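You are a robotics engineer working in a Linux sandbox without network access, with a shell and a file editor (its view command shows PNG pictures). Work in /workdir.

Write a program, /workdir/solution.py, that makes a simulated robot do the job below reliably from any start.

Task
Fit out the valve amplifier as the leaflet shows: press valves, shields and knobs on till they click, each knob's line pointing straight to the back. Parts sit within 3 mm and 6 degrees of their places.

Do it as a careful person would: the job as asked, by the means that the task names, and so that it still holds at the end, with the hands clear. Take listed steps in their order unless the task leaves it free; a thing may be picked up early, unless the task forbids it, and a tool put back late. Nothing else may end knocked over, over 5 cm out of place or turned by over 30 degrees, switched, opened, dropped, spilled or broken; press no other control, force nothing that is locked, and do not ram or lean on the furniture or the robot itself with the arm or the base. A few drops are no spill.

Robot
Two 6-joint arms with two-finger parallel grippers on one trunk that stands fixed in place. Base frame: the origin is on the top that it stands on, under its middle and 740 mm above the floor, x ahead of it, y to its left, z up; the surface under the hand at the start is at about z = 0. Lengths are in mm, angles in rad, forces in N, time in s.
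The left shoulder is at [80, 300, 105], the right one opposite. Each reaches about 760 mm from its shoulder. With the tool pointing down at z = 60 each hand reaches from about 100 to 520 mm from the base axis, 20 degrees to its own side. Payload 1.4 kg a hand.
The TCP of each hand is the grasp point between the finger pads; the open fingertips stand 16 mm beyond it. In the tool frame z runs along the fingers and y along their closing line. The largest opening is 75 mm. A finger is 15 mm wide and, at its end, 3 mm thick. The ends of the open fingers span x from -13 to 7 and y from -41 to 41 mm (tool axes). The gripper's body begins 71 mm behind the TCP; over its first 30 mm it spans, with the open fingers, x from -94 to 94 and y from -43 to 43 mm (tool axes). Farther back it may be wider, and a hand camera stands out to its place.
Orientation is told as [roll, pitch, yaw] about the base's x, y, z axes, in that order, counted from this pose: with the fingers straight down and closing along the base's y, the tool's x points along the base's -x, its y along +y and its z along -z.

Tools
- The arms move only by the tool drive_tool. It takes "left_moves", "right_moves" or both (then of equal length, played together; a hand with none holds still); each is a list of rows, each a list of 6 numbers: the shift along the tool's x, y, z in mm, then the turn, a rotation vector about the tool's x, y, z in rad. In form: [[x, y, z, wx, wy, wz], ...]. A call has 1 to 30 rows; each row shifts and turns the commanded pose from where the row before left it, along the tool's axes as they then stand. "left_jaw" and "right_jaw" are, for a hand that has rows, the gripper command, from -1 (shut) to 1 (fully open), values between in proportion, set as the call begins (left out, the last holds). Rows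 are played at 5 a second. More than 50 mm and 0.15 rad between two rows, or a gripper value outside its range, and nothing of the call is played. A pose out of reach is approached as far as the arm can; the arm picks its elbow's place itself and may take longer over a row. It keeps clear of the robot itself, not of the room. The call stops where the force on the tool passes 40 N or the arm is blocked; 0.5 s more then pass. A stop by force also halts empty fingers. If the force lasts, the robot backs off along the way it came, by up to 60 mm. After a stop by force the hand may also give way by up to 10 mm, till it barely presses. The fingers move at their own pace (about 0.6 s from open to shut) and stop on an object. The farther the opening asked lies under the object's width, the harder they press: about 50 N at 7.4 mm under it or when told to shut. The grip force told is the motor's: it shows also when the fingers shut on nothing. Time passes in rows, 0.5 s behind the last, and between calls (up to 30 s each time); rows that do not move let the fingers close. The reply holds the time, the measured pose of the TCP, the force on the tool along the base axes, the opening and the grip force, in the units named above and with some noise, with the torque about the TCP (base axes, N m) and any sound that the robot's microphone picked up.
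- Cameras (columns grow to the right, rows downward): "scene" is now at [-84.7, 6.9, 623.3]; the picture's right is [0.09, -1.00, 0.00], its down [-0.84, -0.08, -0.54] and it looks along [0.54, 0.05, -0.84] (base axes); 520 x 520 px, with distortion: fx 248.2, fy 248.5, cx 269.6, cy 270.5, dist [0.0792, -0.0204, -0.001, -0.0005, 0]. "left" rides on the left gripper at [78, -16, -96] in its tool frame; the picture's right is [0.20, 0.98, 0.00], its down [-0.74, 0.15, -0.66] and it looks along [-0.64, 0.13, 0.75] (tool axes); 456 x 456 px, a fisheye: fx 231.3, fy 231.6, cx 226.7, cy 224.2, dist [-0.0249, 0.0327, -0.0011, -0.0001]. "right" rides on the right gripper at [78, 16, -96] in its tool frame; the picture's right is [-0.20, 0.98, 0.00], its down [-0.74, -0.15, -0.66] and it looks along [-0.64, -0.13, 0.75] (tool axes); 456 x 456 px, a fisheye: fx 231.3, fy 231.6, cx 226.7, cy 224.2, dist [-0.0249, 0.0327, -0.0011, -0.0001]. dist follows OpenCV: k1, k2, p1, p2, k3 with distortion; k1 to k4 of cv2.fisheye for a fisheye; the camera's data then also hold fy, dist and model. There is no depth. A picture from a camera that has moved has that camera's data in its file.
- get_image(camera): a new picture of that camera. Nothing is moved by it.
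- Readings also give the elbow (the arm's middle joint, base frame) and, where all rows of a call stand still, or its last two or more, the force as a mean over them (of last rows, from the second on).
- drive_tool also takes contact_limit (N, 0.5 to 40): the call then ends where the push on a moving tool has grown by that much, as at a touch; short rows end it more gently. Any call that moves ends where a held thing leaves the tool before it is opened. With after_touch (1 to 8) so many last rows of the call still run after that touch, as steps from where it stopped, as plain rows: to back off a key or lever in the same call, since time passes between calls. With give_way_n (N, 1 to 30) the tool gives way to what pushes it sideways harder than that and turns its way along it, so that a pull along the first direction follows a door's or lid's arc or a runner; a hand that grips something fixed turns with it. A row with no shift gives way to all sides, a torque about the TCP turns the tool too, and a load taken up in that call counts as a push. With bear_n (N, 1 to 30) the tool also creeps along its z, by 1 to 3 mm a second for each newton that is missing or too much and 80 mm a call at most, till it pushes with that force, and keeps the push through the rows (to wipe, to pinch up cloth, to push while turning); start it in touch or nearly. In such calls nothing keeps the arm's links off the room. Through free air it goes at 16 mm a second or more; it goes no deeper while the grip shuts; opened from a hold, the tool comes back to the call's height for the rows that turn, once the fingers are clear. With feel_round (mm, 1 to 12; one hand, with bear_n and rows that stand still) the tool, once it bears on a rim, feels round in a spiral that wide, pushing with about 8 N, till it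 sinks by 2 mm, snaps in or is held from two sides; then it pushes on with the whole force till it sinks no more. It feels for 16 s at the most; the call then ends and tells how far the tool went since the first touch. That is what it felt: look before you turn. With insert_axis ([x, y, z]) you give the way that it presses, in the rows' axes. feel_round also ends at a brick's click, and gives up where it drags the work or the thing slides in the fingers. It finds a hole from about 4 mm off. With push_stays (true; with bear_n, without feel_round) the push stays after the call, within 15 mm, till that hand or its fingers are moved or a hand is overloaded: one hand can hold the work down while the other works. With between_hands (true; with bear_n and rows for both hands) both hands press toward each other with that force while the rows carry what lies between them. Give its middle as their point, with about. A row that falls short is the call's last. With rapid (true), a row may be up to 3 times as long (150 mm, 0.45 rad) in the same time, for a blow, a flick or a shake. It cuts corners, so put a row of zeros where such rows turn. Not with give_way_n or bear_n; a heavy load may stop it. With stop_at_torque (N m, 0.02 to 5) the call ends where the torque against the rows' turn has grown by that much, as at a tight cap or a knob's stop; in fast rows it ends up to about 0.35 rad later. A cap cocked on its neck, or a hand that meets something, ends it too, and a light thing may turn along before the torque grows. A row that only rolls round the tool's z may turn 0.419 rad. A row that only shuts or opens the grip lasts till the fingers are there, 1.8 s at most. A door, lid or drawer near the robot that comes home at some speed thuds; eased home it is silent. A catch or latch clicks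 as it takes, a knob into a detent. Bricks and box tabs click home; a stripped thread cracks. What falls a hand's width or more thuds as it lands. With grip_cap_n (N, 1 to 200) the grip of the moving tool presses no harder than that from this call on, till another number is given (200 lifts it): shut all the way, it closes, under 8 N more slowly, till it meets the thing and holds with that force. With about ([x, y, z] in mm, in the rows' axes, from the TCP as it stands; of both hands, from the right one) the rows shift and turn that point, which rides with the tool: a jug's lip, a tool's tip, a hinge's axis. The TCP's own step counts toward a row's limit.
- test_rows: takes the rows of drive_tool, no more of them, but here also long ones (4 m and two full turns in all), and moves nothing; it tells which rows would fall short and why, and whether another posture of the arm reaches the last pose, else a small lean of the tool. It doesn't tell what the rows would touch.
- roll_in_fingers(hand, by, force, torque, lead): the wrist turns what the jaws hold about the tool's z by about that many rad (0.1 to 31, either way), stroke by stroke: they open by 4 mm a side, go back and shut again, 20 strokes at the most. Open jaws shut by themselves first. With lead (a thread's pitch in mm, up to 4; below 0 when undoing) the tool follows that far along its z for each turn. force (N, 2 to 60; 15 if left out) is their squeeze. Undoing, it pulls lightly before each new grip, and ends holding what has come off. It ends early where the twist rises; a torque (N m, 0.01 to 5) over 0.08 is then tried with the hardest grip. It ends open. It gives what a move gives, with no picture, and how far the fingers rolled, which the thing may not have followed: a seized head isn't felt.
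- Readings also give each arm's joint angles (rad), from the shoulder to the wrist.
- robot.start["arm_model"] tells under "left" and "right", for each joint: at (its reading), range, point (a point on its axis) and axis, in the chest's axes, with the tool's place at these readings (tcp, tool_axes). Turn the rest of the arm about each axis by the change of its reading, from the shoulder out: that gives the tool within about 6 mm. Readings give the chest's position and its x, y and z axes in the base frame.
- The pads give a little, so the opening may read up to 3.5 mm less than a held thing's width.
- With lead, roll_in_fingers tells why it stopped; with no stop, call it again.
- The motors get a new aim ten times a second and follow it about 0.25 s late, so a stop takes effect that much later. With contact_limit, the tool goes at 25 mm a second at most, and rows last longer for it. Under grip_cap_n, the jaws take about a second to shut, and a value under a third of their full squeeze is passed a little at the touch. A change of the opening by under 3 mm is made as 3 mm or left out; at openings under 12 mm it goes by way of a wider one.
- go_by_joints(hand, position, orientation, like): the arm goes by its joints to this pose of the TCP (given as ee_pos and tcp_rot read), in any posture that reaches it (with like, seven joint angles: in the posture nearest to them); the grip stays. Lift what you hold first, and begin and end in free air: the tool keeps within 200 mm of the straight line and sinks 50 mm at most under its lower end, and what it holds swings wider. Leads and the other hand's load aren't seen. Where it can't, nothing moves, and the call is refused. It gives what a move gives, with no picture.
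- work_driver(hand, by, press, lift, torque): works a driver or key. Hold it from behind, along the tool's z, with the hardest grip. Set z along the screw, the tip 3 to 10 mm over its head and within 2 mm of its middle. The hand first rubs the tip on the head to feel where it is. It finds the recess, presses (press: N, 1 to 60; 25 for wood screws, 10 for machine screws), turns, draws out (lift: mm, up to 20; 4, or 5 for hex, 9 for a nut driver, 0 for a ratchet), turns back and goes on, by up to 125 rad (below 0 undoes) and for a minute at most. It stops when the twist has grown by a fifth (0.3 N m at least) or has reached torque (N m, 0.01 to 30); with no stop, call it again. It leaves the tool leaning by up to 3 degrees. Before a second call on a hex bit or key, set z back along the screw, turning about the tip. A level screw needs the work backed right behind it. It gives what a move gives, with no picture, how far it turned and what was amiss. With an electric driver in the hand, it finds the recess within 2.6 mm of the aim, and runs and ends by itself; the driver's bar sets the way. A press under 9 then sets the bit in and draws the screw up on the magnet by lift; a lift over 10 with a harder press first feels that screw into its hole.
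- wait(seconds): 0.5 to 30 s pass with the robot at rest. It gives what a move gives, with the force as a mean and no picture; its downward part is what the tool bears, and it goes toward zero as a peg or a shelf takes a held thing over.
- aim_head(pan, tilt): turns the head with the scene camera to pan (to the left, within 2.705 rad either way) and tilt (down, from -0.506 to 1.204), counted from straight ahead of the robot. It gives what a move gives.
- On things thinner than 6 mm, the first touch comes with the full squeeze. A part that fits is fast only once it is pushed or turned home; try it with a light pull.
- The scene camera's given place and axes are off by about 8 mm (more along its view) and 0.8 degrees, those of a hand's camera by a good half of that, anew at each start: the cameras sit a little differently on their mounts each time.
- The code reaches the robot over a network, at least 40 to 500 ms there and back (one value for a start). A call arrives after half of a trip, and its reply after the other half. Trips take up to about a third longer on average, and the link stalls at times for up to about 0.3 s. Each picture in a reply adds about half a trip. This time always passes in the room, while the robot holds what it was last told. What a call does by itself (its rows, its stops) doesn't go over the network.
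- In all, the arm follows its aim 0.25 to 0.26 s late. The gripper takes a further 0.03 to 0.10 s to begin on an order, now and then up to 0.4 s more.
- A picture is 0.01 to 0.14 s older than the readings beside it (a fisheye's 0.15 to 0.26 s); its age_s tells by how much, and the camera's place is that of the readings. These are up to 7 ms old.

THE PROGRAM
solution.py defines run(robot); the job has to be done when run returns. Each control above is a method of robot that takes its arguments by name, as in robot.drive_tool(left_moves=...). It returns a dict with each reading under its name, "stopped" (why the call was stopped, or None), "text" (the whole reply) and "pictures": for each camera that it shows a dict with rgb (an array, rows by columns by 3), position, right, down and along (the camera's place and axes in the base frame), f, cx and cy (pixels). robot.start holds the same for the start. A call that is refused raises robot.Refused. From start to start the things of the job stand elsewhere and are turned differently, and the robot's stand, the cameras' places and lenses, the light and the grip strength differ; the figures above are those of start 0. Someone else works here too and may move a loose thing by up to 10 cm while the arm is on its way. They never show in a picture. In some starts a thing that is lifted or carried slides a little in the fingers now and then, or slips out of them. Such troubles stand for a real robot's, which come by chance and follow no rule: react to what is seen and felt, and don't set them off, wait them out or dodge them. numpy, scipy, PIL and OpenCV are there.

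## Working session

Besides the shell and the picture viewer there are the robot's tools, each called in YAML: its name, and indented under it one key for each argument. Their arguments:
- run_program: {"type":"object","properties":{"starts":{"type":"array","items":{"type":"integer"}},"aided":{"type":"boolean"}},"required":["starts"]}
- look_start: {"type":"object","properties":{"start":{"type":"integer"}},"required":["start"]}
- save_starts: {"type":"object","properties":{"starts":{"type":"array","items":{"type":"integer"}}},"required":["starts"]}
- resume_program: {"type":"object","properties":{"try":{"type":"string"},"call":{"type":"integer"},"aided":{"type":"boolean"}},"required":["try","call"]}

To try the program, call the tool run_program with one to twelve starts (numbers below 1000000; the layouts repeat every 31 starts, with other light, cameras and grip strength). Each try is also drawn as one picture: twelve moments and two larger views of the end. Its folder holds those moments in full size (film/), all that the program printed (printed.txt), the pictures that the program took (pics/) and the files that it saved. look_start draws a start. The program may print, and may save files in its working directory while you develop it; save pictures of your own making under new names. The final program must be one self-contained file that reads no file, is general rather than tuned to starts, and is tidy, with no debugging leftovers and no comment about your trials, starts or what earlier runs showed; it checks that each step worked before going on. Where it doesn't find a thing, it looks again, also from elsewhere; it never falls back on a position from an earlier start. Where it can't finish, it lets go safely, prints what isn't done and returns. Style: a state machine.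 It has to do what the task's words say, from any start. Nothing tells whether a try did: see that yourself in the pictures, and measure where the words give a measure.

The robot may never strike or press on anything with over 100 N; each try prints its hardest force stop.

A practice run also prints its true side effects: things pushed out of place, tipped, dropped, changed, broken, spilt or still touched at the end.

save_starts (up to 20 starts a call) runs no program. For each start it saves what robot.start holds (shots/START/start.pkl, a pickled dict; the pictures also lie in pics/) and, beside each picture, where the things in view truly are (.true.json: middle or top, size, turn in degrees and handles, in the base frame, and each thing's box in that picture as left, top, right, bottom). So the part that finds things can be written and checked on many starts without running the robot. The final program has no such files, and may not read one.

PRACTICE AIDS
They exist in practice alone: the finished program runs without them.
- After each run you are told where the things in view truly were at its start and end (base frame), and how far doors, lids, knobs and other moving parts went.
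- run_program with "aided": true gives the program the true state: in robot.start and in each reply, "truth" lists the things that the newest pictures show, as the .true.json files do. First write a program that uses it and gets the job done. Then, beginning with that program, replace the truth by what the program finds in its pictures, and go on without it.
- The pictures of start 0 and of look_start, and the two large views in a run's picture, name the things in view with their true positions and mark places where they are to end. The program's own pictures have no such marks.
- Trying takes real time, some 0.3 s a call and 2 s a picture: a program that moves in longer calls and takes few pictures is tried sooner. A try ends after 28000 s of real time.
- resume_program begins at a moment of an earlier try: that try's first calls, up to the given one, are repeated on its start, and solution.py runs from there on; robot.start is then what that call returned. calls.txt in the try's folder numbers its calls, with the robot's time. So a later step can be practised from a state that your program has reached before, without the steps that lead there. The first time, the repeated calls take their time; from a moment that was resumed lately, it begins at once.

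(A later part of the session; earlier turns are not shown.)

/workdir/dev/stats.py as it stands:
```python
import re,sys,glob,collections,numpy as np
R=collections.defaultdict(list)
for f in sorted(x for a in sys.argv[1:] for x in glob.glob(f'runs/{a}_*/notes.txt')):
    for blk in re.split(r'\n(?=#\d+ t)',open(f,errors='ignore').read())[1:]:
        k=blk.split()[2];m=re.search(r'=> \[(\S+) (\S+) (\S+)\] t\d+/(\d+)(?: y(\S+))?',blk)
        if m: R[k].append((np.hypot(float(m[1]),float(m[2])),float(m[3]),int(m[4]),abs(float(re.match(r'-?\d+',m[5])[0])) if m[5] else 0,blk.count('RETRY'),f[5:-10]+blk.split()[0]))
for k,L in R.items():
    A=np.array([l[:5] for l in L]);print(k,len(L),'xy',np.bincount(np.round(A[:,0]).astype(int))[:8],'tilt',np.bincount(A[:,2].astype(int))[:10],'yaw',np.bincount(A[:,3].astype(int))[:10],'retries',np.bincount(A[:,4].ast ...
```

run_program:
  starts: [155,165,172,178,181,157,158,179,164,156,162,184]
  aided: true

```text
start 155: the program ran to its end; ended at 2614 s after 1226 calls; force stops 0; side effects: none; picture: runs/032_start155/film.png
truly, at the start (base frame, mm): small preamp valve middle [259.0, 407.0, 39.0], turned -89.0 degrees; small preamp valve middle [260.0, 345.0, 39.0], turned -89.0 degrees; small preamp valve middle [262.0, 283.0, 39.0], turned -89.0 degrees; valve shield middle [358.0, -158.0, 23.0], turned 143.0 degrees; valve shield middle [325.0, -257.0, 23.0], turned -138.0 degrees; valve shield middle [325.0, -337.0, 23.0], turned -178.0 degrees; power valve middle [330.0, 346.0, 53.0], turned -89.0 degrees; power valve middle [331.0, 284.0, 53.0], turned -89.0 degrees; rectifier valve middle [329.0, 408.0, 55.0], turned -89.0 degrees; control knob middle [255.0, -176.0, 18.0], turned -90.0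 degrees; control knob middle [255.0, -222.0, 18.0], turned -90.0 degrees; control knob middle [181.0, -280.0, 12.0], turned -76.0 degrees; control knob middle [255.0, -314.0, 18.0], turned -90.0 degrees; red patch plug middle [444.0, -365.0, 7.0], turned -90.0 degrees; valve board middle [288.0, 346.0, 11.0], turned -89.0 degrees; red patch plug middle [444.0, -405.0, 7.0], turned -90.0 degrees
truly, at the end (base frame, mm): valve shield middle [285.0, -5.0, 87.0], turned 120.0 degrees; valve shield middle [285.0, 50.0, 87.0], turned 172.0 degrees; valve shield middle [285.0, 105.0, 87.0], turned -146.0 degrees; power valve middle [341.0, -5.0, 98.0], turned 124.0 degrees; power valve middle [341.0, 51.0, 98.0], turned 140.0 degrees; rectifier valve middle [341.0, 105.0, 100.0], turned 151.0 degrees; control knob middle [225.0, 15.0, 66.0], turned -92.0 degrees; control knob middle [225.0, 85.0, 66.0], turned -90.0 degrees; control knob middle [225.0, -55.0, 66.0], turned -90.0 degrees; control knob middle [225.0, 155.0, 66.0], turned -89.0 degrees; blue patch lead middle [329.0, -455.0, 3.0]; red patch lead middle [329.0, -385.0, 3.0]; valve board middle [288.0, 346.0, 11.0], turned -89.0 degrees; blue patch plug middle [444.0, -475.0, 7.0], turned -90.0 degrees; blue patch plug middle [444.0, -435.0, 7.0], turned -90.0 degrees; red patch plug middle [444.0, -405.0, 7.0], turned -90.0 degrees

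start 165: the program ran to its end; ended at 2665 s after 1309 calls; force stops 0; side effects: none; picture: runs/032_start165/film.png
truly, at the start (base frame, mm): small preamp valve middle [257.0, 307.0, 39.0], turned -90.0 degrees; small preamp valve middle [257.0, 245.0, 39.0], turned -90.0 degrees; small preamp valve middle [131.0, 302.0, 10.0], turned -169.0 degrees; valve shield middle [335.0, -278.0, 23.0], turned -84.0 degrees; valve shield middle [327.0, -345.0, 40.0], turned -90.0 degrees; valve shield middle [374.0, -398.0, 21.0], turned -58.0 degrees; power valve middle [327.0, 245.0, 53.0], turned -90.0 degrees; power valve middle [199.0, 257.0, 22.0], turned -173.0 degrees; rectifier valve middle [327.0, 307.0, 55.0], turned -90.0 degrees; control knob middle [255.0, -276.0, 18.0], turned -90.0 degrees; control knob middle [280.0, -322.0, 18.0], turned -61.0 degrees; control knob middle [255.0, -368.0, 18.0], turned -90.0 degrees; valve board middle [285.0, 245.0, 11.0], turned -90.0 degrees; knob board middle [285.0, -345.0, 5.0], turned -90.0 degrees; red patch plug middle [444.0, -465.0, 7.0], turned -90.0 degrees; red patch lead middle [329.0, -485.0, 3.0]
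truly, at the end (base frame, mm): valve shield middle [285.0, -50.0, 87.0], turned 169.0 degrees; valve shield middle [285.0, 5.0, 87.0], turned -113.0 degrees; valve shield middle [285.0, -105.0, 87.0], turned 152.0 degrees; power valve middle [341.0, -105.0, 98.0], turned 145.0 degrees; power valve middle [341.0, -50.0, 98.0], turned 77.0 degrees; rectifier valve middle [341.0, 5.0, 100.0], turned 132.0 degrees; control knob middle [225.0, -15.0, 66.0], turned -92.0 degrees; control knob middle [225.0, -155.0, 66.0], turned -90.0 degrees; control knob middle [225.0, -85.0, 66.0], turned -90.0 degrees; control knob middle [225.0, 55.0, 66.0], turned -91.0 degrees; red patch lead middle [329.0, -485.0, 3.0]; blue patch lead middle [329.0, -555.0, 3.0]; knob board middle [285.0, -345.0, 5.0], turned -90.0 degrees; red patch plug middle [444.0, -505.0, 7.0], turned -90.0 degrees; blue patch plug middle [444.0, -535.0, 7.0], turned -90.0 degrees; red patch plug middle [444.0, -465.0, 7.0], turned -90.0 degrees

start 172: the program ran to its end; ended at 2089 s after 1093 calls; force stops 1, the hardest at 40 N; side effects: none; picture: runs/032_start172/film.png
truly, at the start (base frame, mm): small preamp valve middle [163.0, 331.0, 10.0], turned 14.0 degrees; small preamp valve middle [156.0, 221.0, 10.0], turned 48.0 degrees; small preamp valve middle [251.0, 186.0, 39.0], turned -92.0 degrees; valve shield middle [312.0, -263.0, 23.0], turned 13.0 degrees; valve shield middle [327.0, -345.0, 40.0], turned -90.0 degrees; valve shield middle [246.0, -268.0, 23.0], turned -44.0 degrees; power valve middle [323.0, 245.0, 53.0], turned -92.0 degrees; power valve middle [321.0, 183.0, 53.0], turned -92.0 degrees; rectifier valve middle [325.0, 307.0, 55.0],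 turned -92.0 degrees; control knob middle [262.0, -322.0, 18.0], turned 166.0 degrees; control knob middle [255.0, -368.0, 18.0], turned -90.0 degrees; control knob middle [255.0, -414.0, 18.0], turned -90.0 degrees; valve board middle [281.0, 247.0, 11.0], turned -92.0 degrees; knob board middle [285.0, -345.0, 5.0], turned -90.0 degrees; red patch plug middle [444.0, -465.0, 7.0], turned -90.0 degrees; red patch lead middle [329.0, -485.0, 3.0]
truly, at the end (base frame, mm): valve shield middle [285.0, -105.0, 87.0], turned 165.0 degrees; valve shield middle [285.0, 5.0, 87.0], turned -130.0 degrees; valve shield middle [285.0, -50.0, 87.0], turned -163.0 degrees; power valve middle [341.0, -105.0, 98.0], turned 143.0 degrees; power valve middle [341.0, -50.0, 98.0], turned 166.0 degrees; rectifier valve middle [341.0, 5.0, 100.0], turned 170.0 degrees; control knob middle [225.0, 55.0, 66.0], turned -90.0 degrees; control knob middle [131.0, -369.0, 9.0], turned -25.0 degrees; control knob middle [225.0, -15.0, 66.0], turned -90.0 degrees; control knob middle [225.0, -85.0, 66.0], turned -93.0 degrees; red patch lead middle [329.0, -485.0, 3.0]; blue patch lead middle [329.0, -555.0, 3.0]; knob board middle [285.0, -345.0, 5.0], turned -90.0 degrees; red patch plug middle [444.0, -505.0, 7.0], turned -90.0 degrees; blue patch plug middle [444.0, -535.0, 7.0], turned -90.0 degrees; red patch plug middle [444.0, -465.0, 7.0], turned -90.0 degrees

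start 178: the program ran to its end; ended at 2186 s after 1250 calls; force stops 0; side effects: none; picture: runs/032_start178/film.png
truly, at the start (base frame, mm): small preamp valve middle [257.0, 307.0, 39.0], turned -90.0 degrees; small preamp valve middle [148.0, 200.0, 10.0], turned -137.0 degrees; small preamp valve middle [257.0, 183.0, 39.0], turned -90.0 degrees; valve shield middle [327.0, -301.0, 23.0], turned -67.0 degrees; valve shield middle [203.0, -457.0, 14.0], turned -116.0 degrees; valve shield middle [293.0, -426.0, 23.0], turned 62.0 degrees; power valve middle [327.0, 245.0, 53.0], turned -90.0 degrees; power valve middle [327.0, 183.0, 53.0], turned -90.0 degrees; rectifier valve middle [327.0, 307.0, 55.0], turned -90.0 degrees; control knob middle [255.0, -276.0, 18.0], turned -90.0 degrees; control knob middle [255.0, -322.0, 18.0], turned -90.0 degrees; control knob middle [266.0, -373.0, 18.0], turned 22.0 degrees; control knob middle [211.0, -381.0, 18.0], turned 99.0 degrees; valve board middle [285.0, 245.0, 11.0], turned -90.0 degrees; knob board middle [285.0, -345.0, 5.0], turned -90.0 degrees; red patch plug middle [444.0, -465.0, 7.0], turned -90.0 degrees
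truly, at the end (base frame, mm): valve shield middle [285.0, 5.0, 87.0], turned 164.0 degrees; valve shield middle [285.0, -105.0, 87.0], turned -176.0 degrees; valve shield middle [285.0, -50.0, 87.0], turned 176.0 degrees; power valve middle [341.0, -105.0, 98.0], turned 146.0 degrees; power valve middle [341.0, -50.0, 98.0], turned 166.0 degrees; rectifier valve middle [341.0, 5.0, 100.0], turned 128.0 degrees; control knob middle [225.0, -85.0, 66.0], turned -90.0 degrees; control knob middle [225.0, 55.0, 66.0], turned -89.0 degrees; control knob middle [225.0, -15.0, 66.0], turned -91.0 degrees; control knob middle [225.0, -155.0, 66.0], turned -90.0 degrees; red patch lead middle [329.0, -485.0, 3.0]; blue patch lead middle [329.0, -555.0, 3.0]; knob board middle [285.0, -343.0, 5.0], turned -90.0 degrees; red patch plug middle [444.0, -505.0, 7.0], turned -90.0 degrees; red patch plug middle [444.0, -465.0, 7.0], turned -90.0 degrees; blue patch plug middle [444.0, -535.0, 7.0], turned -90.0 degrees

start 181: the program ran to its end; ended at 3409 s after 1682 calls; force stops 0; side effects: none; picture: runs/032_start181/film.png
truly, at the start (base frame, mm): small preamp valve middle [130.0, 284.0, 10.0], turned 153.0 degrees; small preamp valve middle [207.0, 195.0, 39.0], turned -90.0 degrees; small preamp valve middle [207.0, 133.0, 39.0], turned -90.0 degrees; valve shield middle [252.0, -306.0, 23.0], turned 5.0 degrees; valve shield middle [431.0, -337.0, 14.0], turned -3.0 degrees; valve shield middle [251.0, -476.0, 23.0], turned 18.0 degrees; power valve middle [277.0, 195.0, 53.0], turned -90.0 degrees; power valve middle [277.0, 133.0, 53.0], turned -90.0 degrees; rectifier valve middle [277.0, 257.0, 55.0], turned -90.0 degrees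; control knob middle [205.0, -326.0, 18.0], turned -90.0 degrees; control knob middle [166.0, -472.0, 18.0], turned -161.0 degrees; control knob middle [218.0, -381.0, 18.0], turned -20.0 degrees; control knob middle [118.0, -468.0, 9.0], turned -10.0 degrees; amplifier leaflet middle [542.0, -185.0, 133.0], turned -90.0 degrees; valve board middle [235.0, 195.0, 11.0], turned -90.0 degrees; knob board middle [235.0, -395.0, 5.0], turned -90.0 degrees
truly, at the end (base frame, mm): valve shield middle [235.0, -155.0, 87.0], turned -154.0 degrees; valve shield middle [235.0, -45.0, 87.0], turned 87.0 degrees; valve shield middle [235.0, -100.0, 87.0], turned 172.0 degrees; power valve middle [291.0, -100.0, 98.0], turned 164.0 degrees; power valve middle [291.0, -155.0, 98.0], turned -62.0 degrees; rectifier valve middle [291.0, -45.0, 100.0], turned 120.0 degrees; control knob middle [175.0, -205.0, 66.0], turned -89.0 degrees; control knob middle [175.0, 5.0, 66.0], turned -90.0 degrees; control knob middle [175.0, -135.0, 66.0], turned -91.0 degrees; control knob middle [175.0, -65.0, 66.0], turned -88.0 degrees; red patch lead middle [279.0, -535.0, 3.0]; knob board middle [235.0, -395.0, 5.0], turned -90.0 degrees; blue patch lead middle [279.0, -605.0, 3.0]; red patch plug middle [394.0, -515.0, 7.0], turned -90.0 degrees; red patch plug middle [394.0, -555.0, 7.0], turned -90.0 degrees; blue patch plug middle [394.0, -585.0, 7.0], turned -90.0 degrees

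start 157: the program ran to its end; ended at 2313 s after 1364 calls; force stops 0; side effects: none; picture: runs/032_start157/film.png
truly, at the start (base frame, mm): small preamp valve middle [173.0, 257.0, 19.0], turned 44.0 degrees; small preamp valve middle [211.0, 194.0, 39.0], turned -90.0 degrees; small preamp valve middle [211.0, 132.0, 39.0], turned -90.0 degrees; valve shield middle [294.0, -288.0, 14.0], turned 84.0 degrees; valve shield middle [317.0, -406.0, 23.0], turned 108.0 degrees; valve shield middle [286.0, -467.0, 23.0], turned -126.0 degrees; power valve middle [281.0, 193.0, 53.0], turned -90.0 degrees; power valve middle [281.0, 131.0, 53.0], turned -90.0 degrees; rectifier valve middle [281.0, 255.0, 55.0], turned -90.0 degrees; control knob middle [206.0, -463.0, 18.0], turned 5.0 degrees; control knob middle [264.0, -362.0, 18.0], turned -152.0 degrees; control knob middle [206.0, -417.0, 18.0], turned -93.0 degrees; control knob middle [119.0, -450.0, 9.0], turned -162.0 degrees; valve board middle [239.0, 193.0, 11.0], turned -90.0 degrees; knob board middle [237.0, -395.0, 5.0], turned -93.0 degrees; amplifier leaflet middle [545.0, -100.0, 133.0], turned -90.0 degrees
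truly, at the end (base frame, mm): valve shield middle [235.0, -100.0, 87.0], turned -10.0 degrees; valve shield middle [235.0, -45.0, 87.0], turned -128.0 degrees; valve shield middle [235.0, -155.0, 87.0], turned 165.0 degrees; power valve middle [291.0, -155.0, 98.0], turned -43.0 degrees; power valve middle [291.0, -100.0, 98.0], turned 166.0 degrees; rectifier valve middle [291.0, -45.0, 100.0], turned 121.0 degrees; control knob middle [175.0, -135.0, 66.0], turned -91.0 degrees; control knob middle [175.0, 5.0, 66.0], turned -88.0 degrees; control knob middle [175.0, -65.0, 66.0], turned -91.0 degrees; control knob middle [175.0, -205.0, 66.0], turned -90.0 degrees; red patch lead middle [279.0, -535.0, 3.0]; knob board middle [237.0, -395.0, 5.0], turned -92.0 degrees; blue patch lead middle [279.0, -605.0, 3.0]; red patch plug middle [394.0, -515.0, 7.0], turned -90.0 degrees; red patch plug middle [394.0, -555.0, 7.0], turned -90.0 degrees; blue patch plug middle [394.0, -585.0, 7.0], turned -90.0 degrees

start 158: the program ran to its end; ended at 2014 s after 1072 calls; force stops 0; side effects: none; picture: runs/032_start158/film.png
truly, at the start (base frame, mm): small preamp valve middle [142.0, 427.0, 10.0], turned 1.0 degrees; small preamp valve middle [257.0, 345.0, 39.0], turned -90.0 degrees; small preamp valve middle [257.0, 283.0, 39.0], turned -90.0 degrees; valve shield middle [354.0, -155.0, 23.0], turned -126.0 degrees; valve shield middle [358.0, -239.0, 23.0], turned 111.0 degrees; valve shield middle [369.0, -328.0, 22.0], turned -50.0 degrees; power valve middle [327.0, 345.0, 53.0], turned -90.0 degrees; power valve middle [327.0, 283.0, 53.0], turned -90.0 degrees; rectifier valve middle [327.0, 407.0, 55.0], turned -90.0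 degrees; control knob middle [240.0, -218.0, 18.0], turned 153.0 degrees; control knob middle [308.0, -253.0, 18.0], turned 154.0 degrees; control knob middle [255.0, -268.0, 18.0], turned -90.0 degrees; control knob middle [255.0, -314.0, 18.0], turned -90.0 degrees; red patch plug middle [444.0, -365.0, 7.0], turned -90.0 degrees; valve board middle [285.0, 345.0, 11.0], turned -90.0 degrees; red patch plug middle [444.0, -405.0, 7.0], turned -90.0 degrees
truly, at the end (base frame, mm): small preamp valve middle [285.0, 50.0, 84.0], turned -125.0 degrees; small preamp valve middle [285.0, -5.0, 84.0], turned -107.0 degrees; valve shield middle [285.0, 105.0, 87.0], turned -164.0 degrees; valve shield middle [285.0, 50.0, 87.0], turned -124.0 degrees; valve shield middle [285.0, -5.0, 87.0], turned -96.0 degrees; power valve middle [341.0, -5.0, 98.0], turned 138.0 degrees; power valve middle [341.0, 50.0, 98.0], turned 133.0 degrees; rectifier valve middle [341.0, 105.0, 100.0], turned 126.0 degrees; control knob middle [225.0, 85.0, 66.0], turned -91.0 degrees; control knob middle [225.0, 155.0, 66.0], turned -90.0 degrees; control knob middle [225.0, -55.0, 66.0], turned -89.0 degrees; control knob middle [225.0, 15.0, 66.0], turned -89.0 degrees; blue patch lead middle [329.0, -455.0, 3.0]; valve board middle [285.0, 345.0, 11.0], turned -90.0 degrees; red patch lead middle [329.0, -385.0, 3.0]; blue patch plug middle [444.0, -475.0, 7.0], turned -90.0 degrees

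start 179: the program ran to its end; ended at 1949 s after 1129 calls; force stops 0; side effects: none; picture: runs/032_start179/film.png
truly, at the start (base frame, mm): small preamp valve middle [257.0, 345.0, 39.0], turned -90.0 degrees; small preamp valve middle [257.0, 283.0, 39.0], turned -90.0 degrees; valve shield middle [352.0, -165.0, 23.0], turned 130.0 degrees; valve shield middle [349.0, -270.0, 23.0], turned 121.0 degrees; valve shield middle [334.0, -329.0, 23.0], turned 148.0 degrees; power valve middle [327.0, 345.0, 53.0], turned -90.0 degrees; power valve middle [327.0, 283.0, 53.0], turned -90.0 degrees; rectifier valve middle [327.0, 407.0, 55.0], turned -90.0 degrees; control knob middle [255.0, -176.0, 18.0], turned -90.0 degrees; control knob middle [265.0, -253.0, 18.0], turned -37.0 degrees; control knob middle [208.0, -266.0, 18.0], turned 16.0 degrees; control knob middle [267.0, -319.0, 18.0], turned 111.0 degrees; red patch plug middle [444.0, -365.0, 7.0], turned -90.0 degrees; valve board middle [285.0, 345.0, 11.0], turned -90.0 degrees; red patch plug middle [444.0, -405.0, 7.0], turned -90.0 degrees; red patch lead middle [329.0, -385.0, 3.0]
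truly, at the end (base frame, mm): valve shield middle [285.0, 50.0, 87.0], turned 131.0 degrees; valve shield middle [285.0, -5.0, 87.0], turned -92.0 degrees; valve shield middle [285.0, 105.0, 87.0], turned -155.0 degrees; power valve middle [341.0, -5.0, 98.0], turned 129.0 degrees; power valve middle [341.0, 50.0, 98.0], turned 158.0 degrees; rectifier valve middle [341.0, 105.0, 100.0], turned 104.0 degrees; control knob middle [225.0, -55.0, 66.0], turned -90.0 degrees; control knob middle [225.0, 85.0, 66.0], turned -89.0 degrees; control knob middle [225.0, 15.0, 66.0], turned -91.0 degrees; control knob middle [225.0, 155.0, 66.0], turned -90.0 degrees; blue patch lead middle [329.0, -455.0, 3.0]; valve board middle [285.0, 345.0, 11.0], turned -90.0 degrees; red patch lead middle [329.0, -385.0, 3.0]; blue patch plug middle [444.0, -475.0, 7.0], turned -90.0 degrees; blue patch plug middle [444.0, -435.0, 7.0], turned -90.0 degrees; red patch plug middle [444.0, -405.0, 7.0], turned -90.0 degrees

start 164: the program ran to its end; ended at 1894 s after 1103 calls; force stops 1, the hardest at 40 N; side effects: none; picture: runs/032_start164/film.png
truly, at the start (base frame, mm): small preamp valve middle [143.0, 251.0, 16.0], turned -140.0 degrees; small preamp valve middle [207.0, 195.0, 39.0], turned -90.0 degrees; small preamp valve middle [207.0, 133.0, 39.0], turned -90.0 degrees; valve shield middle [260.0, -319.0, 23.0], turned -30.0 degrees; valve shield middle [323.0, -402.0, 21.0], turned 1.0 degrees; valve shield middle [287.0, -471.0, 23.0], turned 32.0 degrees; power valve middle [277.0, 195.0, 53.0], turned -90.0 degrees; power valve middle [277.0, 133.0, 53.0], turned -90.0 degrees; rectifier valve middle [277.0, 257.0, 55.0],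 turned -90.0 degrees; control knob middle [199.0, -329.0, 18.0], turned -88.0 degrees; control knob middle [221.0, -460.0, 18.0], turned -62.0 degrees; control knob middle [90.0, -468.0, 9.0], turned -135.0 degrees; valve board middle [235.0, 195.0, 11.0], turned -90.0 degrees; knob board middle [232.0, -396.0, 5.0], turned -88.0 degrees; amplifier leaflet middle [545.0, -100.0, 133.0], turned -90.0 degrees; red patch plug middle [394.0, -515.0, 7.0], turned -90.0 degrees
truly, at the end (base frame, mm): small preamp valve middle [235.0, -45.0, 84.0], turned 161.0 degrees; valve shield middle [235.0, -155.0, 87.0], turned -149.0 degrees; valve shield middle [235.0, -100.0, 87.0], turned 160.0 degrees; valve shield middle [235.0, -45.0, 87.0], turned -127.0 degrees; power valve middle [291.0, -155.0, 98.0], turned -47.0 degrees; power valve middle [291.0, -100.0, 98.0], turned -170.0 degrees; rectifier valve middle [291.0, -45.0, 100.0], turned 108.0 degrees; control knob middle [175.0, -65.0, 66.0], turned -92.0 degrees; control knob middle [175.0, 5.0, 66.0], turned -89.0 degrees; control knob middle [175.0, -205.0, 66.0], turned -88.0 degrees; control knob middle [175.0, -135.0, 66.0], turned -89.0 degrees; red patch lead middle [279.0, -535.0, 3.0]; knob board middle [232.0, -396.0, 5.0], turned -88.0 degrees; blue patch lead middle [279.0, -605.0, 3.0]; red patch plug middle [394.0, -515.0, 7.0], turned -90.0 degrees; red patch plug middle [394.0, -555.0, 7.0], turned -90.0 degrees

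start 156: the program ran to its end; ended at 2235 s after 1130 calls; force stops 0; side effects: none; picture: runs/032_start156/film.png
truly, at the start (base frame, mm): small preamp valve middle [176.0, 492.0, 10.0], turned -69.0 degrees; small preamp valve middle [194.0, 372.0, 16.0], turned 179.0 degrees; small preamp valve middle [257.0, 283.0, 39.0], turned -90.0 degrees; valve shield middle [308.0, -168.0, 23.0], turned 128.0 degrees; valve shield middle [327.0, -245.0, 40.0], turned -90.0 degrees; valve shield middle [424.0, -330.0, 14.0], turned 140.0 degrees; power valve middle [327.0, 345.0, 53.0], turned -90.0 degrees; power valve middle [327.0, 283.0, 53.0], turned -90.0 degrees; rectifier valve middle [327.0, 407.0, 55.0], turned -90.0 degrees; control knob middle [249.0, -208.0, 18.0], turned 77.0 degrees; control knob middle [168.0, -281.0, 9.0], turned 158.0 degrees; control knob middle [244.0, -272.0, 18.0], turned -94.0 degrees; control knob middle [255.0, -314.0, 18.0], turned -90.0 degrees; red patch plug middle [444.0, -365.0, 7.0], turned -90.0 degrees; valve board middle [285.0, 345.0, 11.0], turned -90.0 degrees; red patch plug middle [444.0, -405.0, 7.0], turned -90.0 degrees
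truly, at the end (base frame, mm): small preamp valve middle [285.0, 105.0, 84.0], turned -116.0 degrees; valve shield middle [285.0, 50.0, 87.0], turned -170.0 degrees; valve shield middle [285.0, 105.0, 87.0], turned -71.0 degrees; valve shield middle [285.0, -5.0, 87.0], turned -115.0 degrees; power valve middle [341.0, -5.0, 98.0], turned 143.0 degrees; power valve middle [341.0, 50.0, 98.0], turned 162.0 degrees; rectifier valve middle [341.0, 105.0, 100.0], turned 127.0 degrees; control knob middle [225.0, -55.0, 66.0], turned -89.0 degrees; control knob middle [225.0, 85.0, 66.0], turned -90.0 degrees; control knob middle [225.0, 15.0, 66.0], turned -90.0 degrees; control knob middle [225.0, 155.0, 66.0], turned -90.0 degrees; blue patch lead middle [329.0, -455.0, 3.0]; red patch lead middle [329.0, -385.0, 3.0]; valve board middle [285.0, 345.0, 11.0], turned -90.0 degrees; blue patch plug middle [444.0, -475.0, 7.0], turned -90.0 degrees; blue patch plug middle [444.0, -435.0, 7.0], turned -90.0 degrees

start 162: the program ran to its end; ended at 1844 s after 1017 calls; force stops 1, the hardest at 40 N; side effects: none; picture: runs/032_start162/film.png
truly, at the start (base frame, mm): small preamp valve middle [151.0, 333.0, 10.0], turned -4.0 degrees; small preamp valve middle [257.0, 245.0, 39.0], turned -90.0 degrees; small preamp valve middle [257.0, 183.0, 39.0], turned -90.0 degrees; valve shield middle [331.0, -314.0, 23.0], turned 40.0 degrees; valve shield middle [398.0, -257.0, 14.0], turned -6.0 degrees; valve shield middle [301.0, -426.0, 23.0], turned 20.0 degrees; power valve middle [327.0, 245.0, 53.0], turned -90.0 degrees; power valve middle [327.0, 183.0, 53.0], turned -90.0 degrees; rectifier valve middle [327.0, 307.0, 55.0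], turned -90.0 degrees; control knob middle [255.0, -276.0, 18.0], turned -90.0 degrees; control knob middle [241.0, -412.0, 18.0], turned -13.0 degrees; control knob middle [305.0, -379.0, 18.0], turned -80.0 degrees; valve board middle [285.0, 245.0, 11.0], turned -90.0 degrees; knob board middle [285.0, -345.0, 5.0], turned -90.0 degrees; red patch plug middle [444.0, -465.0, 7.0], turned -90.0 degrees; red patch lead middle [329.0, -485.0, 3.0]
truly, at the end (base frame, mm): small preamp valve middle [285.0, 5.0, 84.0], turned -69.0 degrees; valve shield middle [285.0, 5.0, 87.0], turned -165.0 degrees; valve shield middle [285.0, -105.0, 87.0], turned 131.0 degrees; valve shield middle [285.0, -50.0, 87.0], turned -158.0 degrees; power valve middle [341.0, -50.0, 98.0], turned 130.0 degrees; power valve middle [341.0, -105.0, 98.0], turned -37.0 degrees; rectifier valve middle [341.0, 5.0, 100.0], turned 102.0 degrees; control knob middle [225.0, -15.0, 66.0], turned -90.0 degrees; control knob middle [225.0, -155.0, 66.0], turned -89.0 degrees; control knob middle [225.0, -85.0, 66.0], turned -91.0 degrees; control knob middle [225.0, 55.0, 66.0], turned -90.0 degrees; red patch lead middle [329.0, -485.0, 3.0]; blue patch lead middle [329.0, -555.0, 3.0]; knob board middle [284.0, -339.0, 5.0], turned -90.0 degrees; red patch plug middle [444.0, -505.0, 7.0], turned -90.0 degrees; blue patch plug middle [444.0, -535.0, 7.0], turned -90.0 degrees

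start 184: the program ran to its end; ended at 2037 s after 1163 calls; force stops 0; side effects: none; picture: runs/032_start184/film.png
truly, at the start (base frame, mm): small preamp valve middle [257.0, 307.0, 39.0], turned -90.0 degrees; small preamp valve middle [257.0, 245.0, 39.0], turned -90.0 degrees; small preamp valve middle [155.0, 247.0, 10.0], turned -126.0 degrees; valve shield middle [340.0, -298.0, 23.0], turned 113.0 degrees; valve shield middle [379.0, -395.0, 20.0], turned -2.0 degrees; valve shield middle [327.0, -407.0, 40.0], turned -90.0 degrees; power valve middle [327.0, 245.0, 53.0], turned -90.0 degrees; power valve middle [327.0, 183.0, 53.0], turned -90.0 degrees; rectifier valve middle [327.0, 307.0, 55.0], turned -90.0 degrees; control knob middle [255.0, -276.0, 18.0], turned -90.0 degrees; control knob middle [278.0, -410.0, 18.0], turned 69.0 degrees; control knob middle [160.0, -373.0, 9.0], turned -33.0 degrees; control knob middle [188.0, -424.0, 9.0], turned -48.0 degrees; valve board middle [285.0, 245.0, 11.0], turned -90.0 degrees; blue patch lead middle [329.0, -555.0, 3.0]; red patch lead middle [329.0, -485.0, 3.0]
truly, at the end (base frame, mm): valve shield middle [285.0, -50.0, 87.0], turned -165.0 degrees; valve shield middle [285.0, -105.0, 87.0], turned 88.0 degrees; valve shield middle [285.0, 5.0, 87.0], turned -104.0 degrees; power valve middle [341.0, -105.0, 98.0], turned 133.0 degrees; power valve middle [341.0, -50.0, 98.0], turned 173.0 degrees; rectifier valve middle [341.0, 5.0, 100.0], turned 107.0 degrees; control knob middle [225.0, -155.0, 66.0], turned -90.0 degrees; control knob middle [225.0, -85.0, 66.0], turned -90.0 degrees; control knob middle [225.0, 55.0, 66.0], turned -89.0 degrees;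 control knob middle [225.0, -15.0, 66.0], turned -89.0 degrees; red patch lead middle [329.0, -485.0, 3.0]; blue patch lead middle [329.0, -555.0, 3.0]; knob board middle [285.0, -345.0, 5.0], turned -90.0 degrees; red patch plug middle [444.0, -505.0, 7.0], turned -90.0 degrees; blue patch plug middle [444.0, -535.0, 7.0], turned -90.0 degrees; red patch plug middle [444.0, -465.0, 7.0], turned -90.0 degrees
```

```bash
cd /workdir; cat data/net3.log | tail -8; cat dev/notes.sh; for d in runs/032_start*; do echo $d $(cat $d/printed.txt | tail -1 | cut -c1-100) $(tail -2 $d/notes.txt | cut -c1-100); done; tail -22 runs/032_start172/notes.txt | cut -c1-900
```

```text
6000 804s ce 0.388 err 1.92 pooled [1.4  2.24 1.54 2.26]
8000 1188s ce 0.379 err 1.90 pooled [1.39 2.21 1.54 2.24]
10000 1921s ce 0.365 err 1.86 pooled [1.37 2.17 1.53 2.17]
12000 2715s ce 0.345 err 1.78 pooled [1.32 2.1  1.47 2.09]
14000 3251s ce 0.327 err 1.70 pooled [1.28 2.04 1.41 2.04]
16000 3521s ce 0.310 err 1.61 pooled [1.23 1.91 1.34 1.92]
18000 3753s ce 0.277 err 1.52 pooled [1.19 1.82 1.31 1.84]
20000 3980s ce 0.260 err 1.45 pooled [1.13 1.69 1.22 1.73]
for d in "$@"; do echo "=== $d"; sed -E -e 's/ \[-?0\.0 -?0\.0 -?0\.0\]//g' -e 's/Setback in/SB/' -e 's/(left|right) hand out of reach, approached as far as the arm can: row [0-9]+ \(row [0-9]+:/OOR/' -e 's/stopped in row [0-9]+ \((left|right) hand\): //' -e 's/the force on the tool passed its limit at/FORCE/' -e 's/ \(the readings are from after the stop\);//' -e 's/SB [a-z_]+: the (left|right) arm was stopped.*//' -e 's/there is no clear way for the/NOWAY/' -e 's/al \[-?0\.[0-6] -?0\.[0-6] -?0\.[0-9]\] t[01]\/[01]/al/g' -e 's/foot \[ ?-?0\.[0-9]? +-?0\.[0-9]? +([0-9.]+) ?\]/f\1/g' -e 's/ F \[[^]]*\]//' -e 's/; short by.*//' $d/notes.txt | grep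 -v '^ *$' | uniq | cut -c1-${W:-260}; done
runs/032_start155 All valves, shields and knobs are fitted. calls 1018 pictures 359 minutes 34 cpu 239
runs/032_start156 All valves, shields and knobs are fitted. calls 981 pictures 329 minutes 31 cpu 188
runs/032_start157 All valves, shields and knobs are fitted. calls 1167 pictures 395 minutes 34 cpu 242
runs/032_start158 All valves, shields and knobs are fitted. calls 905 pictures 315 minutes 29 cpu 204
runs/032_start162 All valves, shields and knobs are fitted. calls 868 pictures 288 minutes 27 cpu 187
runs/032_start164 All valves, shields and knobs are fitted. calls 944 pictures 329 minutes 29 cpu 197
runs/032_start165 All valves, shields and knobs are fitted. calls 1129 pictures 363 minutes 35 cpu 210
runs/032_start172 Not fitted: knob calls 909 pictures 311 minutes 29 cpu 192
runs/032_start178 All valves, shields and knobs are fitted. calls 1062 pictures 350 minutes 32 cpu 221
runs/032_start179 All valves, shields and knobs are fitted. calls 965 pictures 328 minutes 30 cpu 205
runs/032_start181 All valves, shields and knobs are fitted. calls 1464 pictures 513 minutes 43 cpu 291
runs/032_start184 All valves, shields and knobs are fitted. calls 979 pictures 335 minutes 29 cpu 217

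#298 t1986 knob [-154, -320, 9] [-0.1 -1.0 0.0] t0/0 y-0 r13@-7 seat
  !! pick t=1998.6 #299 right q [-0.35, -0.47, 0.88, 1.24, -0.08, -0.63] F [0.9, 1.7, 2.3] f 26 | right hand out of reach, approached as far as the arm can: row 3 (row 3: the arm would meet the robot's body; short by 4.0 mm and 0.0 rad)
Setback in pick: the right arm does not get that far

#301 t2010 knob [-154, -320, 9] [0.0 -1.3 0.0] t0/0 y-1 r16@-7 seat
  !! pick t=2018.4 #302 right q [-0.37, -0.46, 0.9, 1.22, -0.08, -0.63] F [2.3, 0.5, 1.5] f 26 | right hand out of reach, approached as far as the arm can: row 4 (row 4: the arm would meet the robot's body; short by 3.0 mm and 0.0 rad)
Setback in pick: the right arm does not get that far

#304 t2031 knob [-154, -320, 9] [0.1 -1.1 0.0] t0/0 y-0 r14@-7 seat
  !! pick t=2039.1 #305 right q [-0.36, -0.46, 0.9, 1.22, -0.08, -0.64] F [2.7, 0.5, 1.7] f 26 | right hand out of reach, approached as far as the arm can: row 4 (row 4: the arm would meet the robot's body; short by 4.0 mm and 0.0 rad)
Setback in pick: the right arm does not get that far

#307 t2051 knob [-154, -320, 9] [-0.2 -0.9 0.0] t0/0 y-1 r15@-7 seat
  !! pick t=2058.6 #308 right q [-0.38, -0.47, 0.92, 1.19, -0.07, -0.63] F [0.5, 2.6, 2.4] f 26 | right hand out of reach, approached as far as the arm can: row 6 (row 6: the arm would meet the robot's body; short by 4.0 mm and 0.0 rad)
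Setback in pick: the right arm does not get that far

#310 t2071 knob [-155, -320, 9] [-0.7 -0.5 0.0] t0/0 y-0 r26@-7 seat
  !! pick t=2078.5 #311 right q [-0.37, -0.47, 0.9, 1.23, -0.08, -0.65] F [0.3, 1.7, 2.2] f 26 | right hand out of reach, approached as far as the arm can: row 4 (row 4: the arm would meet the robot's body; short by 4.0 mm and 0.0 rad)
Setback in pick: the right arm does not get that far
Not fitted: knob
calls 909 pictures 311 minutes 29 cpu 192
```

```bash
cd /workdir; cat runs/032_start*/notes.txt | grep -o 'Setback in .*' | sed 's/[0-9]\+/N/g' | cut -c1-110 | sort | uniq -c | sort -rn; cat runs/032_start*/notes.txt | grep -o 'A [a-z ]* is not .*\|A knob.s line.*\|HEARD([a-z ]*' | cut -c1-50 | sort | uniq -c; python3 dev/stats.py 032; grep -h '^  !!' runs/032_start*/notes.txt | cut -c1-260
```

```text
     14 Setback in pick: the right arm does not get that far
      7 Setback in pick: the left arm does not get that far
      5 Setback in pick: the left hand does not get to its place
      3 Setback in pick: the knob is not where it was
      2 Setback in pick: the right hand does not get to its place
      1 Setback in release: the left arm does not reach that far
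      1 Setback in recover: the left arm does not reach that far
      1 Setback in make_plan: no grasp reaches the shield
      1 A knob's line does not point to the back.
      1 HEARD(pop lift 
rectif 12 xy [8 4] tilt [4 8] yaw [12] retries [7 5] []
power 23 xy [19  4] tilt [13  8  2] yaw [23] retries [19  3  0  1] []
preamp 36 xy [17 18  1] tilt [ 7 16  9  3  1] yaw [36] retries [28  5  3] []
shield 36 xy [36] tilt [36] yaw [36] retries [36] []
knob 48 xy [48] tilt [48] yaw [20 20  6  1  0  0  0  1] retries [41  5  1  1] ['032_start181#425']
  !! pick t=910.2 #154 left q [-0.77, 0.05, 0.73, 1.16, 0.25, -0.07] F [-0.4, -1.4, 2.2] f 17 | left hand out of reach, approached as far as the arm can: row 12 (row 12: the arm would meet the robot's body; short by 4.0 mm and 0.0 rad)
  !! pick t=939.4 #158 left q [-0.81, 0.07, 0.73, 1.16, 0.29, -0.14] F [-0.2, -0.4, 2.2] f 17 | left hand out of reach, approached as far as the arm can: row 13 (row 13: the arm would meet the robot's body; short by 4.0 mm and 0.0 rad)
  !! press t=1615.4 #280 right q [1.29, -0.72, 1.15, 0.23, -0.82, 0.56] F [-0.5, 0.3, 8.4] f 12 | right hand out of reach, approached as far as the arm can: row 1 (row 1: the arm would meet the robot's body; short by 6.0 mm and 0.017 rad)
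  !! press t=1794.7 #305 right q [1.31, -0.65, 1.05, 0.68, -1.06, 1.05] F [-3.3, 0.8, 15.7] f 16 | right hand out of reach, approached as far as the arm can: row 3 (row 3: the arm would meet the robot's body; short by 5.0 mm and 0.017 rad)
  !! press t=621.4 #98 left q [-0.84, 0.61, -0.48, 1.22, -0.33, 0.89] F [-0.4, 0.6, 0.8] f 19 | heard: snap / stopped in row 5 (left hand): the force on the tool passed its limit at 40 N (the readings are from after the stop); 
  !! press t=1349.5 #212 right q [0.82, -0.61, 1.07, 0.14, -0.25, 0.16] F [2.3, 1.2, 11.5] f 13 | right hand out of reach, approached as far as the arm can: row 2 (row 2: the arm would meet the robot's body; short by 6.0 mm and 0.017 rad)
  !! press t=642.4 #111 left q [-1.07, 0.71, -0.66, 1.2, -0.1, 0.28] F [0.7, -1.2, 2.8] f 23 | heard: snap / stopped in row 4 (left hand): the force on the tool passed its limit at 40 N (the readings are from after the stop); 
  !! press t=1135.7 #197 right q [0.94, -0.59, 1.05, 0.09, 0.05, -0.06] F [1.3, 0.6, 11.8] f 13 | right hand out of reach, approached as far as the arm can: row 3 (row 3: the arm would meet the robot's body; short by 12.0 mm and 0.035 rad)
  !! press t=592.7 #85 left q [-0.94, 0.62, -0.52, 1.17, -0.15, 0.62] F [0.9, -0.8, 3.8] f 23 | heard: snap / stopped in row 5 (left hand): the force on the tool passed its limit at 40 N (the readings are from after the stop); 
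  !! pick t=1824.0 #278 right q [-0.38, -0.47, 0.9, 1.22, -0.08, -0.64] F [0.5, 1.5, 2.1] f 26 | right hand out of reach, approached as far as the arm can: row 5 (row 5: the arm would meet the robot's body; short by 4.0 mm and 0.0 rad)
  !! pick t=1849.7 #281 right q [-0.38, -0.47, 0.89, 1.22, -0.08, -0.65] F [0.4, 2.2, 1.2] f 26 | right hand out of reach, approached as far as the arm can: row 4 (row 4: the arm would meet the robot's body; short by 4.0 mm and 0.0 rad)
  !! pick t=1870.2 #284 right q [-0.37, -0.47, 0.91, 1.2, -0.08, -0.64] F [2.9, 0.7, 2.0] f 26 | right hand out of reach, approached as far as the arm can: row 5 (row 5: the arm would meet the robot's body; short by 4.0 mm and 0.0 rad)
  !! pick t=1895.2 #287 right q [-0.36, -0.47, 0.89, 1.24, -0.09, -0.65] F [1.0, 1.0, 2.3] f 26 | right hand out of reach, approached as far as the arm can: row 2 (row 2: the arm would meet the robot's body; short by 3.0 mm and 0.0 rad)
  !! pick t=1916.8 #290 right q [-0.38, -0.46, 0.93, 1.17, -0.09, -0.65] F [1.1, 0.9, 2.0] f 26 | right hand out of reach, approached as far as the arm can: row 7 (row 7: the arm would meet the robot's body; short by 4.0 mm and 0.0 rad)
  !! pick t=1941.5 #293 right q [-0.36, -0.46, 0.91, 1.2, -0.08, -0.63] F [0.3, 1.4, 1.6] f 26 | right hand out of reach, approached as far as the arm can: row 5 (row 5: the arm would meet the robot's body; short by 5.0 mm and 0.0 rad)
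  !! pick t=1969.2 #296 right q [-0.38, -0.46, 0.89, 1.24, -0.08, -0.66] F [0.7, 1.8, 2.1] f 26 | right hand out of reach, approached as far as the arm can: row 3 (row 3: the arm would meet the robot's body; short by 3.0 mm and 0.0 rad)
  !! pick t=1998.6 #299 right q [-0.35, -0.47, 0.88, 1.24, -0.08, -0.63] F [0.9, 1.7, 2.3] f 26 | right hand out of reach, approached as far as the arm can: row 3 (row 3: the arm would meet the robot's body; short by 4.0 mm and 0.0 rad)
  !! pick t=2018.4 #302 right q [-0.37, -0.46, 0.9, 1.22, -0.08, -0.63] F [2.3, 0.5, 1.5] f 26 | right hand out of reach, approached as far as the arm can: row 4 (row 4: the arm would meet the robot's body; short by 3.0 mm and 0.0 rad)
  !! pick t=2039.1 #305 right q [-0.36, -0.46, 0.9, 1.22, -0.08, -0.64] F [2.7, 0.5, 1.7] f 26 | right hand out of reach, approached as far as the arm can: row 4 (row 4: the arm would meet the robot's body; short by 4.0 mm and 0.0 rad)
  !! pick t=2058.6 #308 right q [-0.38, -0.47, 0.92, 1.19, -0.07, -0.63] F [0.5, 2.6, 2.4] f 26 | right hand out of reach, approached as far as the arm can: row 6 (row 6: the arm would meet the robot's body; short by 4.0 mm and 0.0 rad)
  !! pick t=2078.5 #311 right q [-0.37, -0.47, 0.9, 1.23, -0.08, -0.65] F [0.3, 1.7, 2.2] f 26 | right hand out of reach, approached as far as the arm can: row 4 (row 4: the arm would meet the robot's body; short by 4.0 mm and 0.0 rad)
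  !! pick t=893.6 #138 right q [1.37, 0.79, -0.5, 0.93, 0.33, -0.88] F [0.6, 0.2, 2.3] f 17 | right hand out of reach, approached as far as the arm can: row 6 (row 6: the arm would meet the robot's body; short by 8.0 mm and 0.0 rad)
  !! pick t=948.6 #142 right q [1.38, 0.76, -0.41, 0.85, 0.31, -0.89] F [1.2, 0.6, 2.6] f 17 | right hand out of reach, approached as far as the arm can: row 6 (row 6: the arm would meet the robot's body; short by 7.0 mm and 0.0 rad)
  !! press t=834.4 #112 left q [-1.07, 0.81, -0.87, 1.36, -0.08, 0.35] F [3.7, -6.4, 9.1] f 34 | stopped in row 5 (left hand): the arm was blocked; 
  !! pick t=848.2 #142 left q [-0.4, 0.11, 0.75, 1.13, -0.19, 0.41] F [1.5, 0.8, 3.8] f 17 | left hand out of reach, approached as far as the arm can: row 14 (row 14: the arm would meet the robot's body; short by 3.0 mm and 0.0 rad)
  !! pick t=973.2 #156 left q [-0.42, 0.09, 0.74, 1.14, -0.16, 0.34] F [-0.2, 1.1, 3.0] f 17 | left hand out of reach, approached as far as the arm can: row 13 (row 13: the arm would meet the robot's body; short by 3.0 mm and 0.0 rad)
  !! pick t=1002.0 #160 left q [-0.45, 0.07, 0.74, 1.14, -0.14, 0.3] F [1.9, 0.1, 1.7] f 17 | left hand out of reach, approached as far as the arm can: row 11 (row 11: the arm would meet the robot's body; short by 4.0 mm and 0.0 rad)
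  !! pick t=1029.8 #164 left q [-0.4, 0.12, 0.75, 1.14, -0.19, 0.41] F [2.6, 2.0, 3.8] f 17 | left hand out of reach, approached as far as the arm can: row 12 (row 12: the arm would meet the robot's body; short by 4.0 mm and 0.0 rad)
  !! pick t=1065.0 #168 left q [-0.42, 0.08, 0.74, 1.14, -0.16, 0.33] F [1.8, 0.8, 3.3] f 17 | left hand out of reach, approached as far as the arm can: row 13 (row 13: the arm would meet the robot's body; short by 4.0 mm and 0.0 rad)
```

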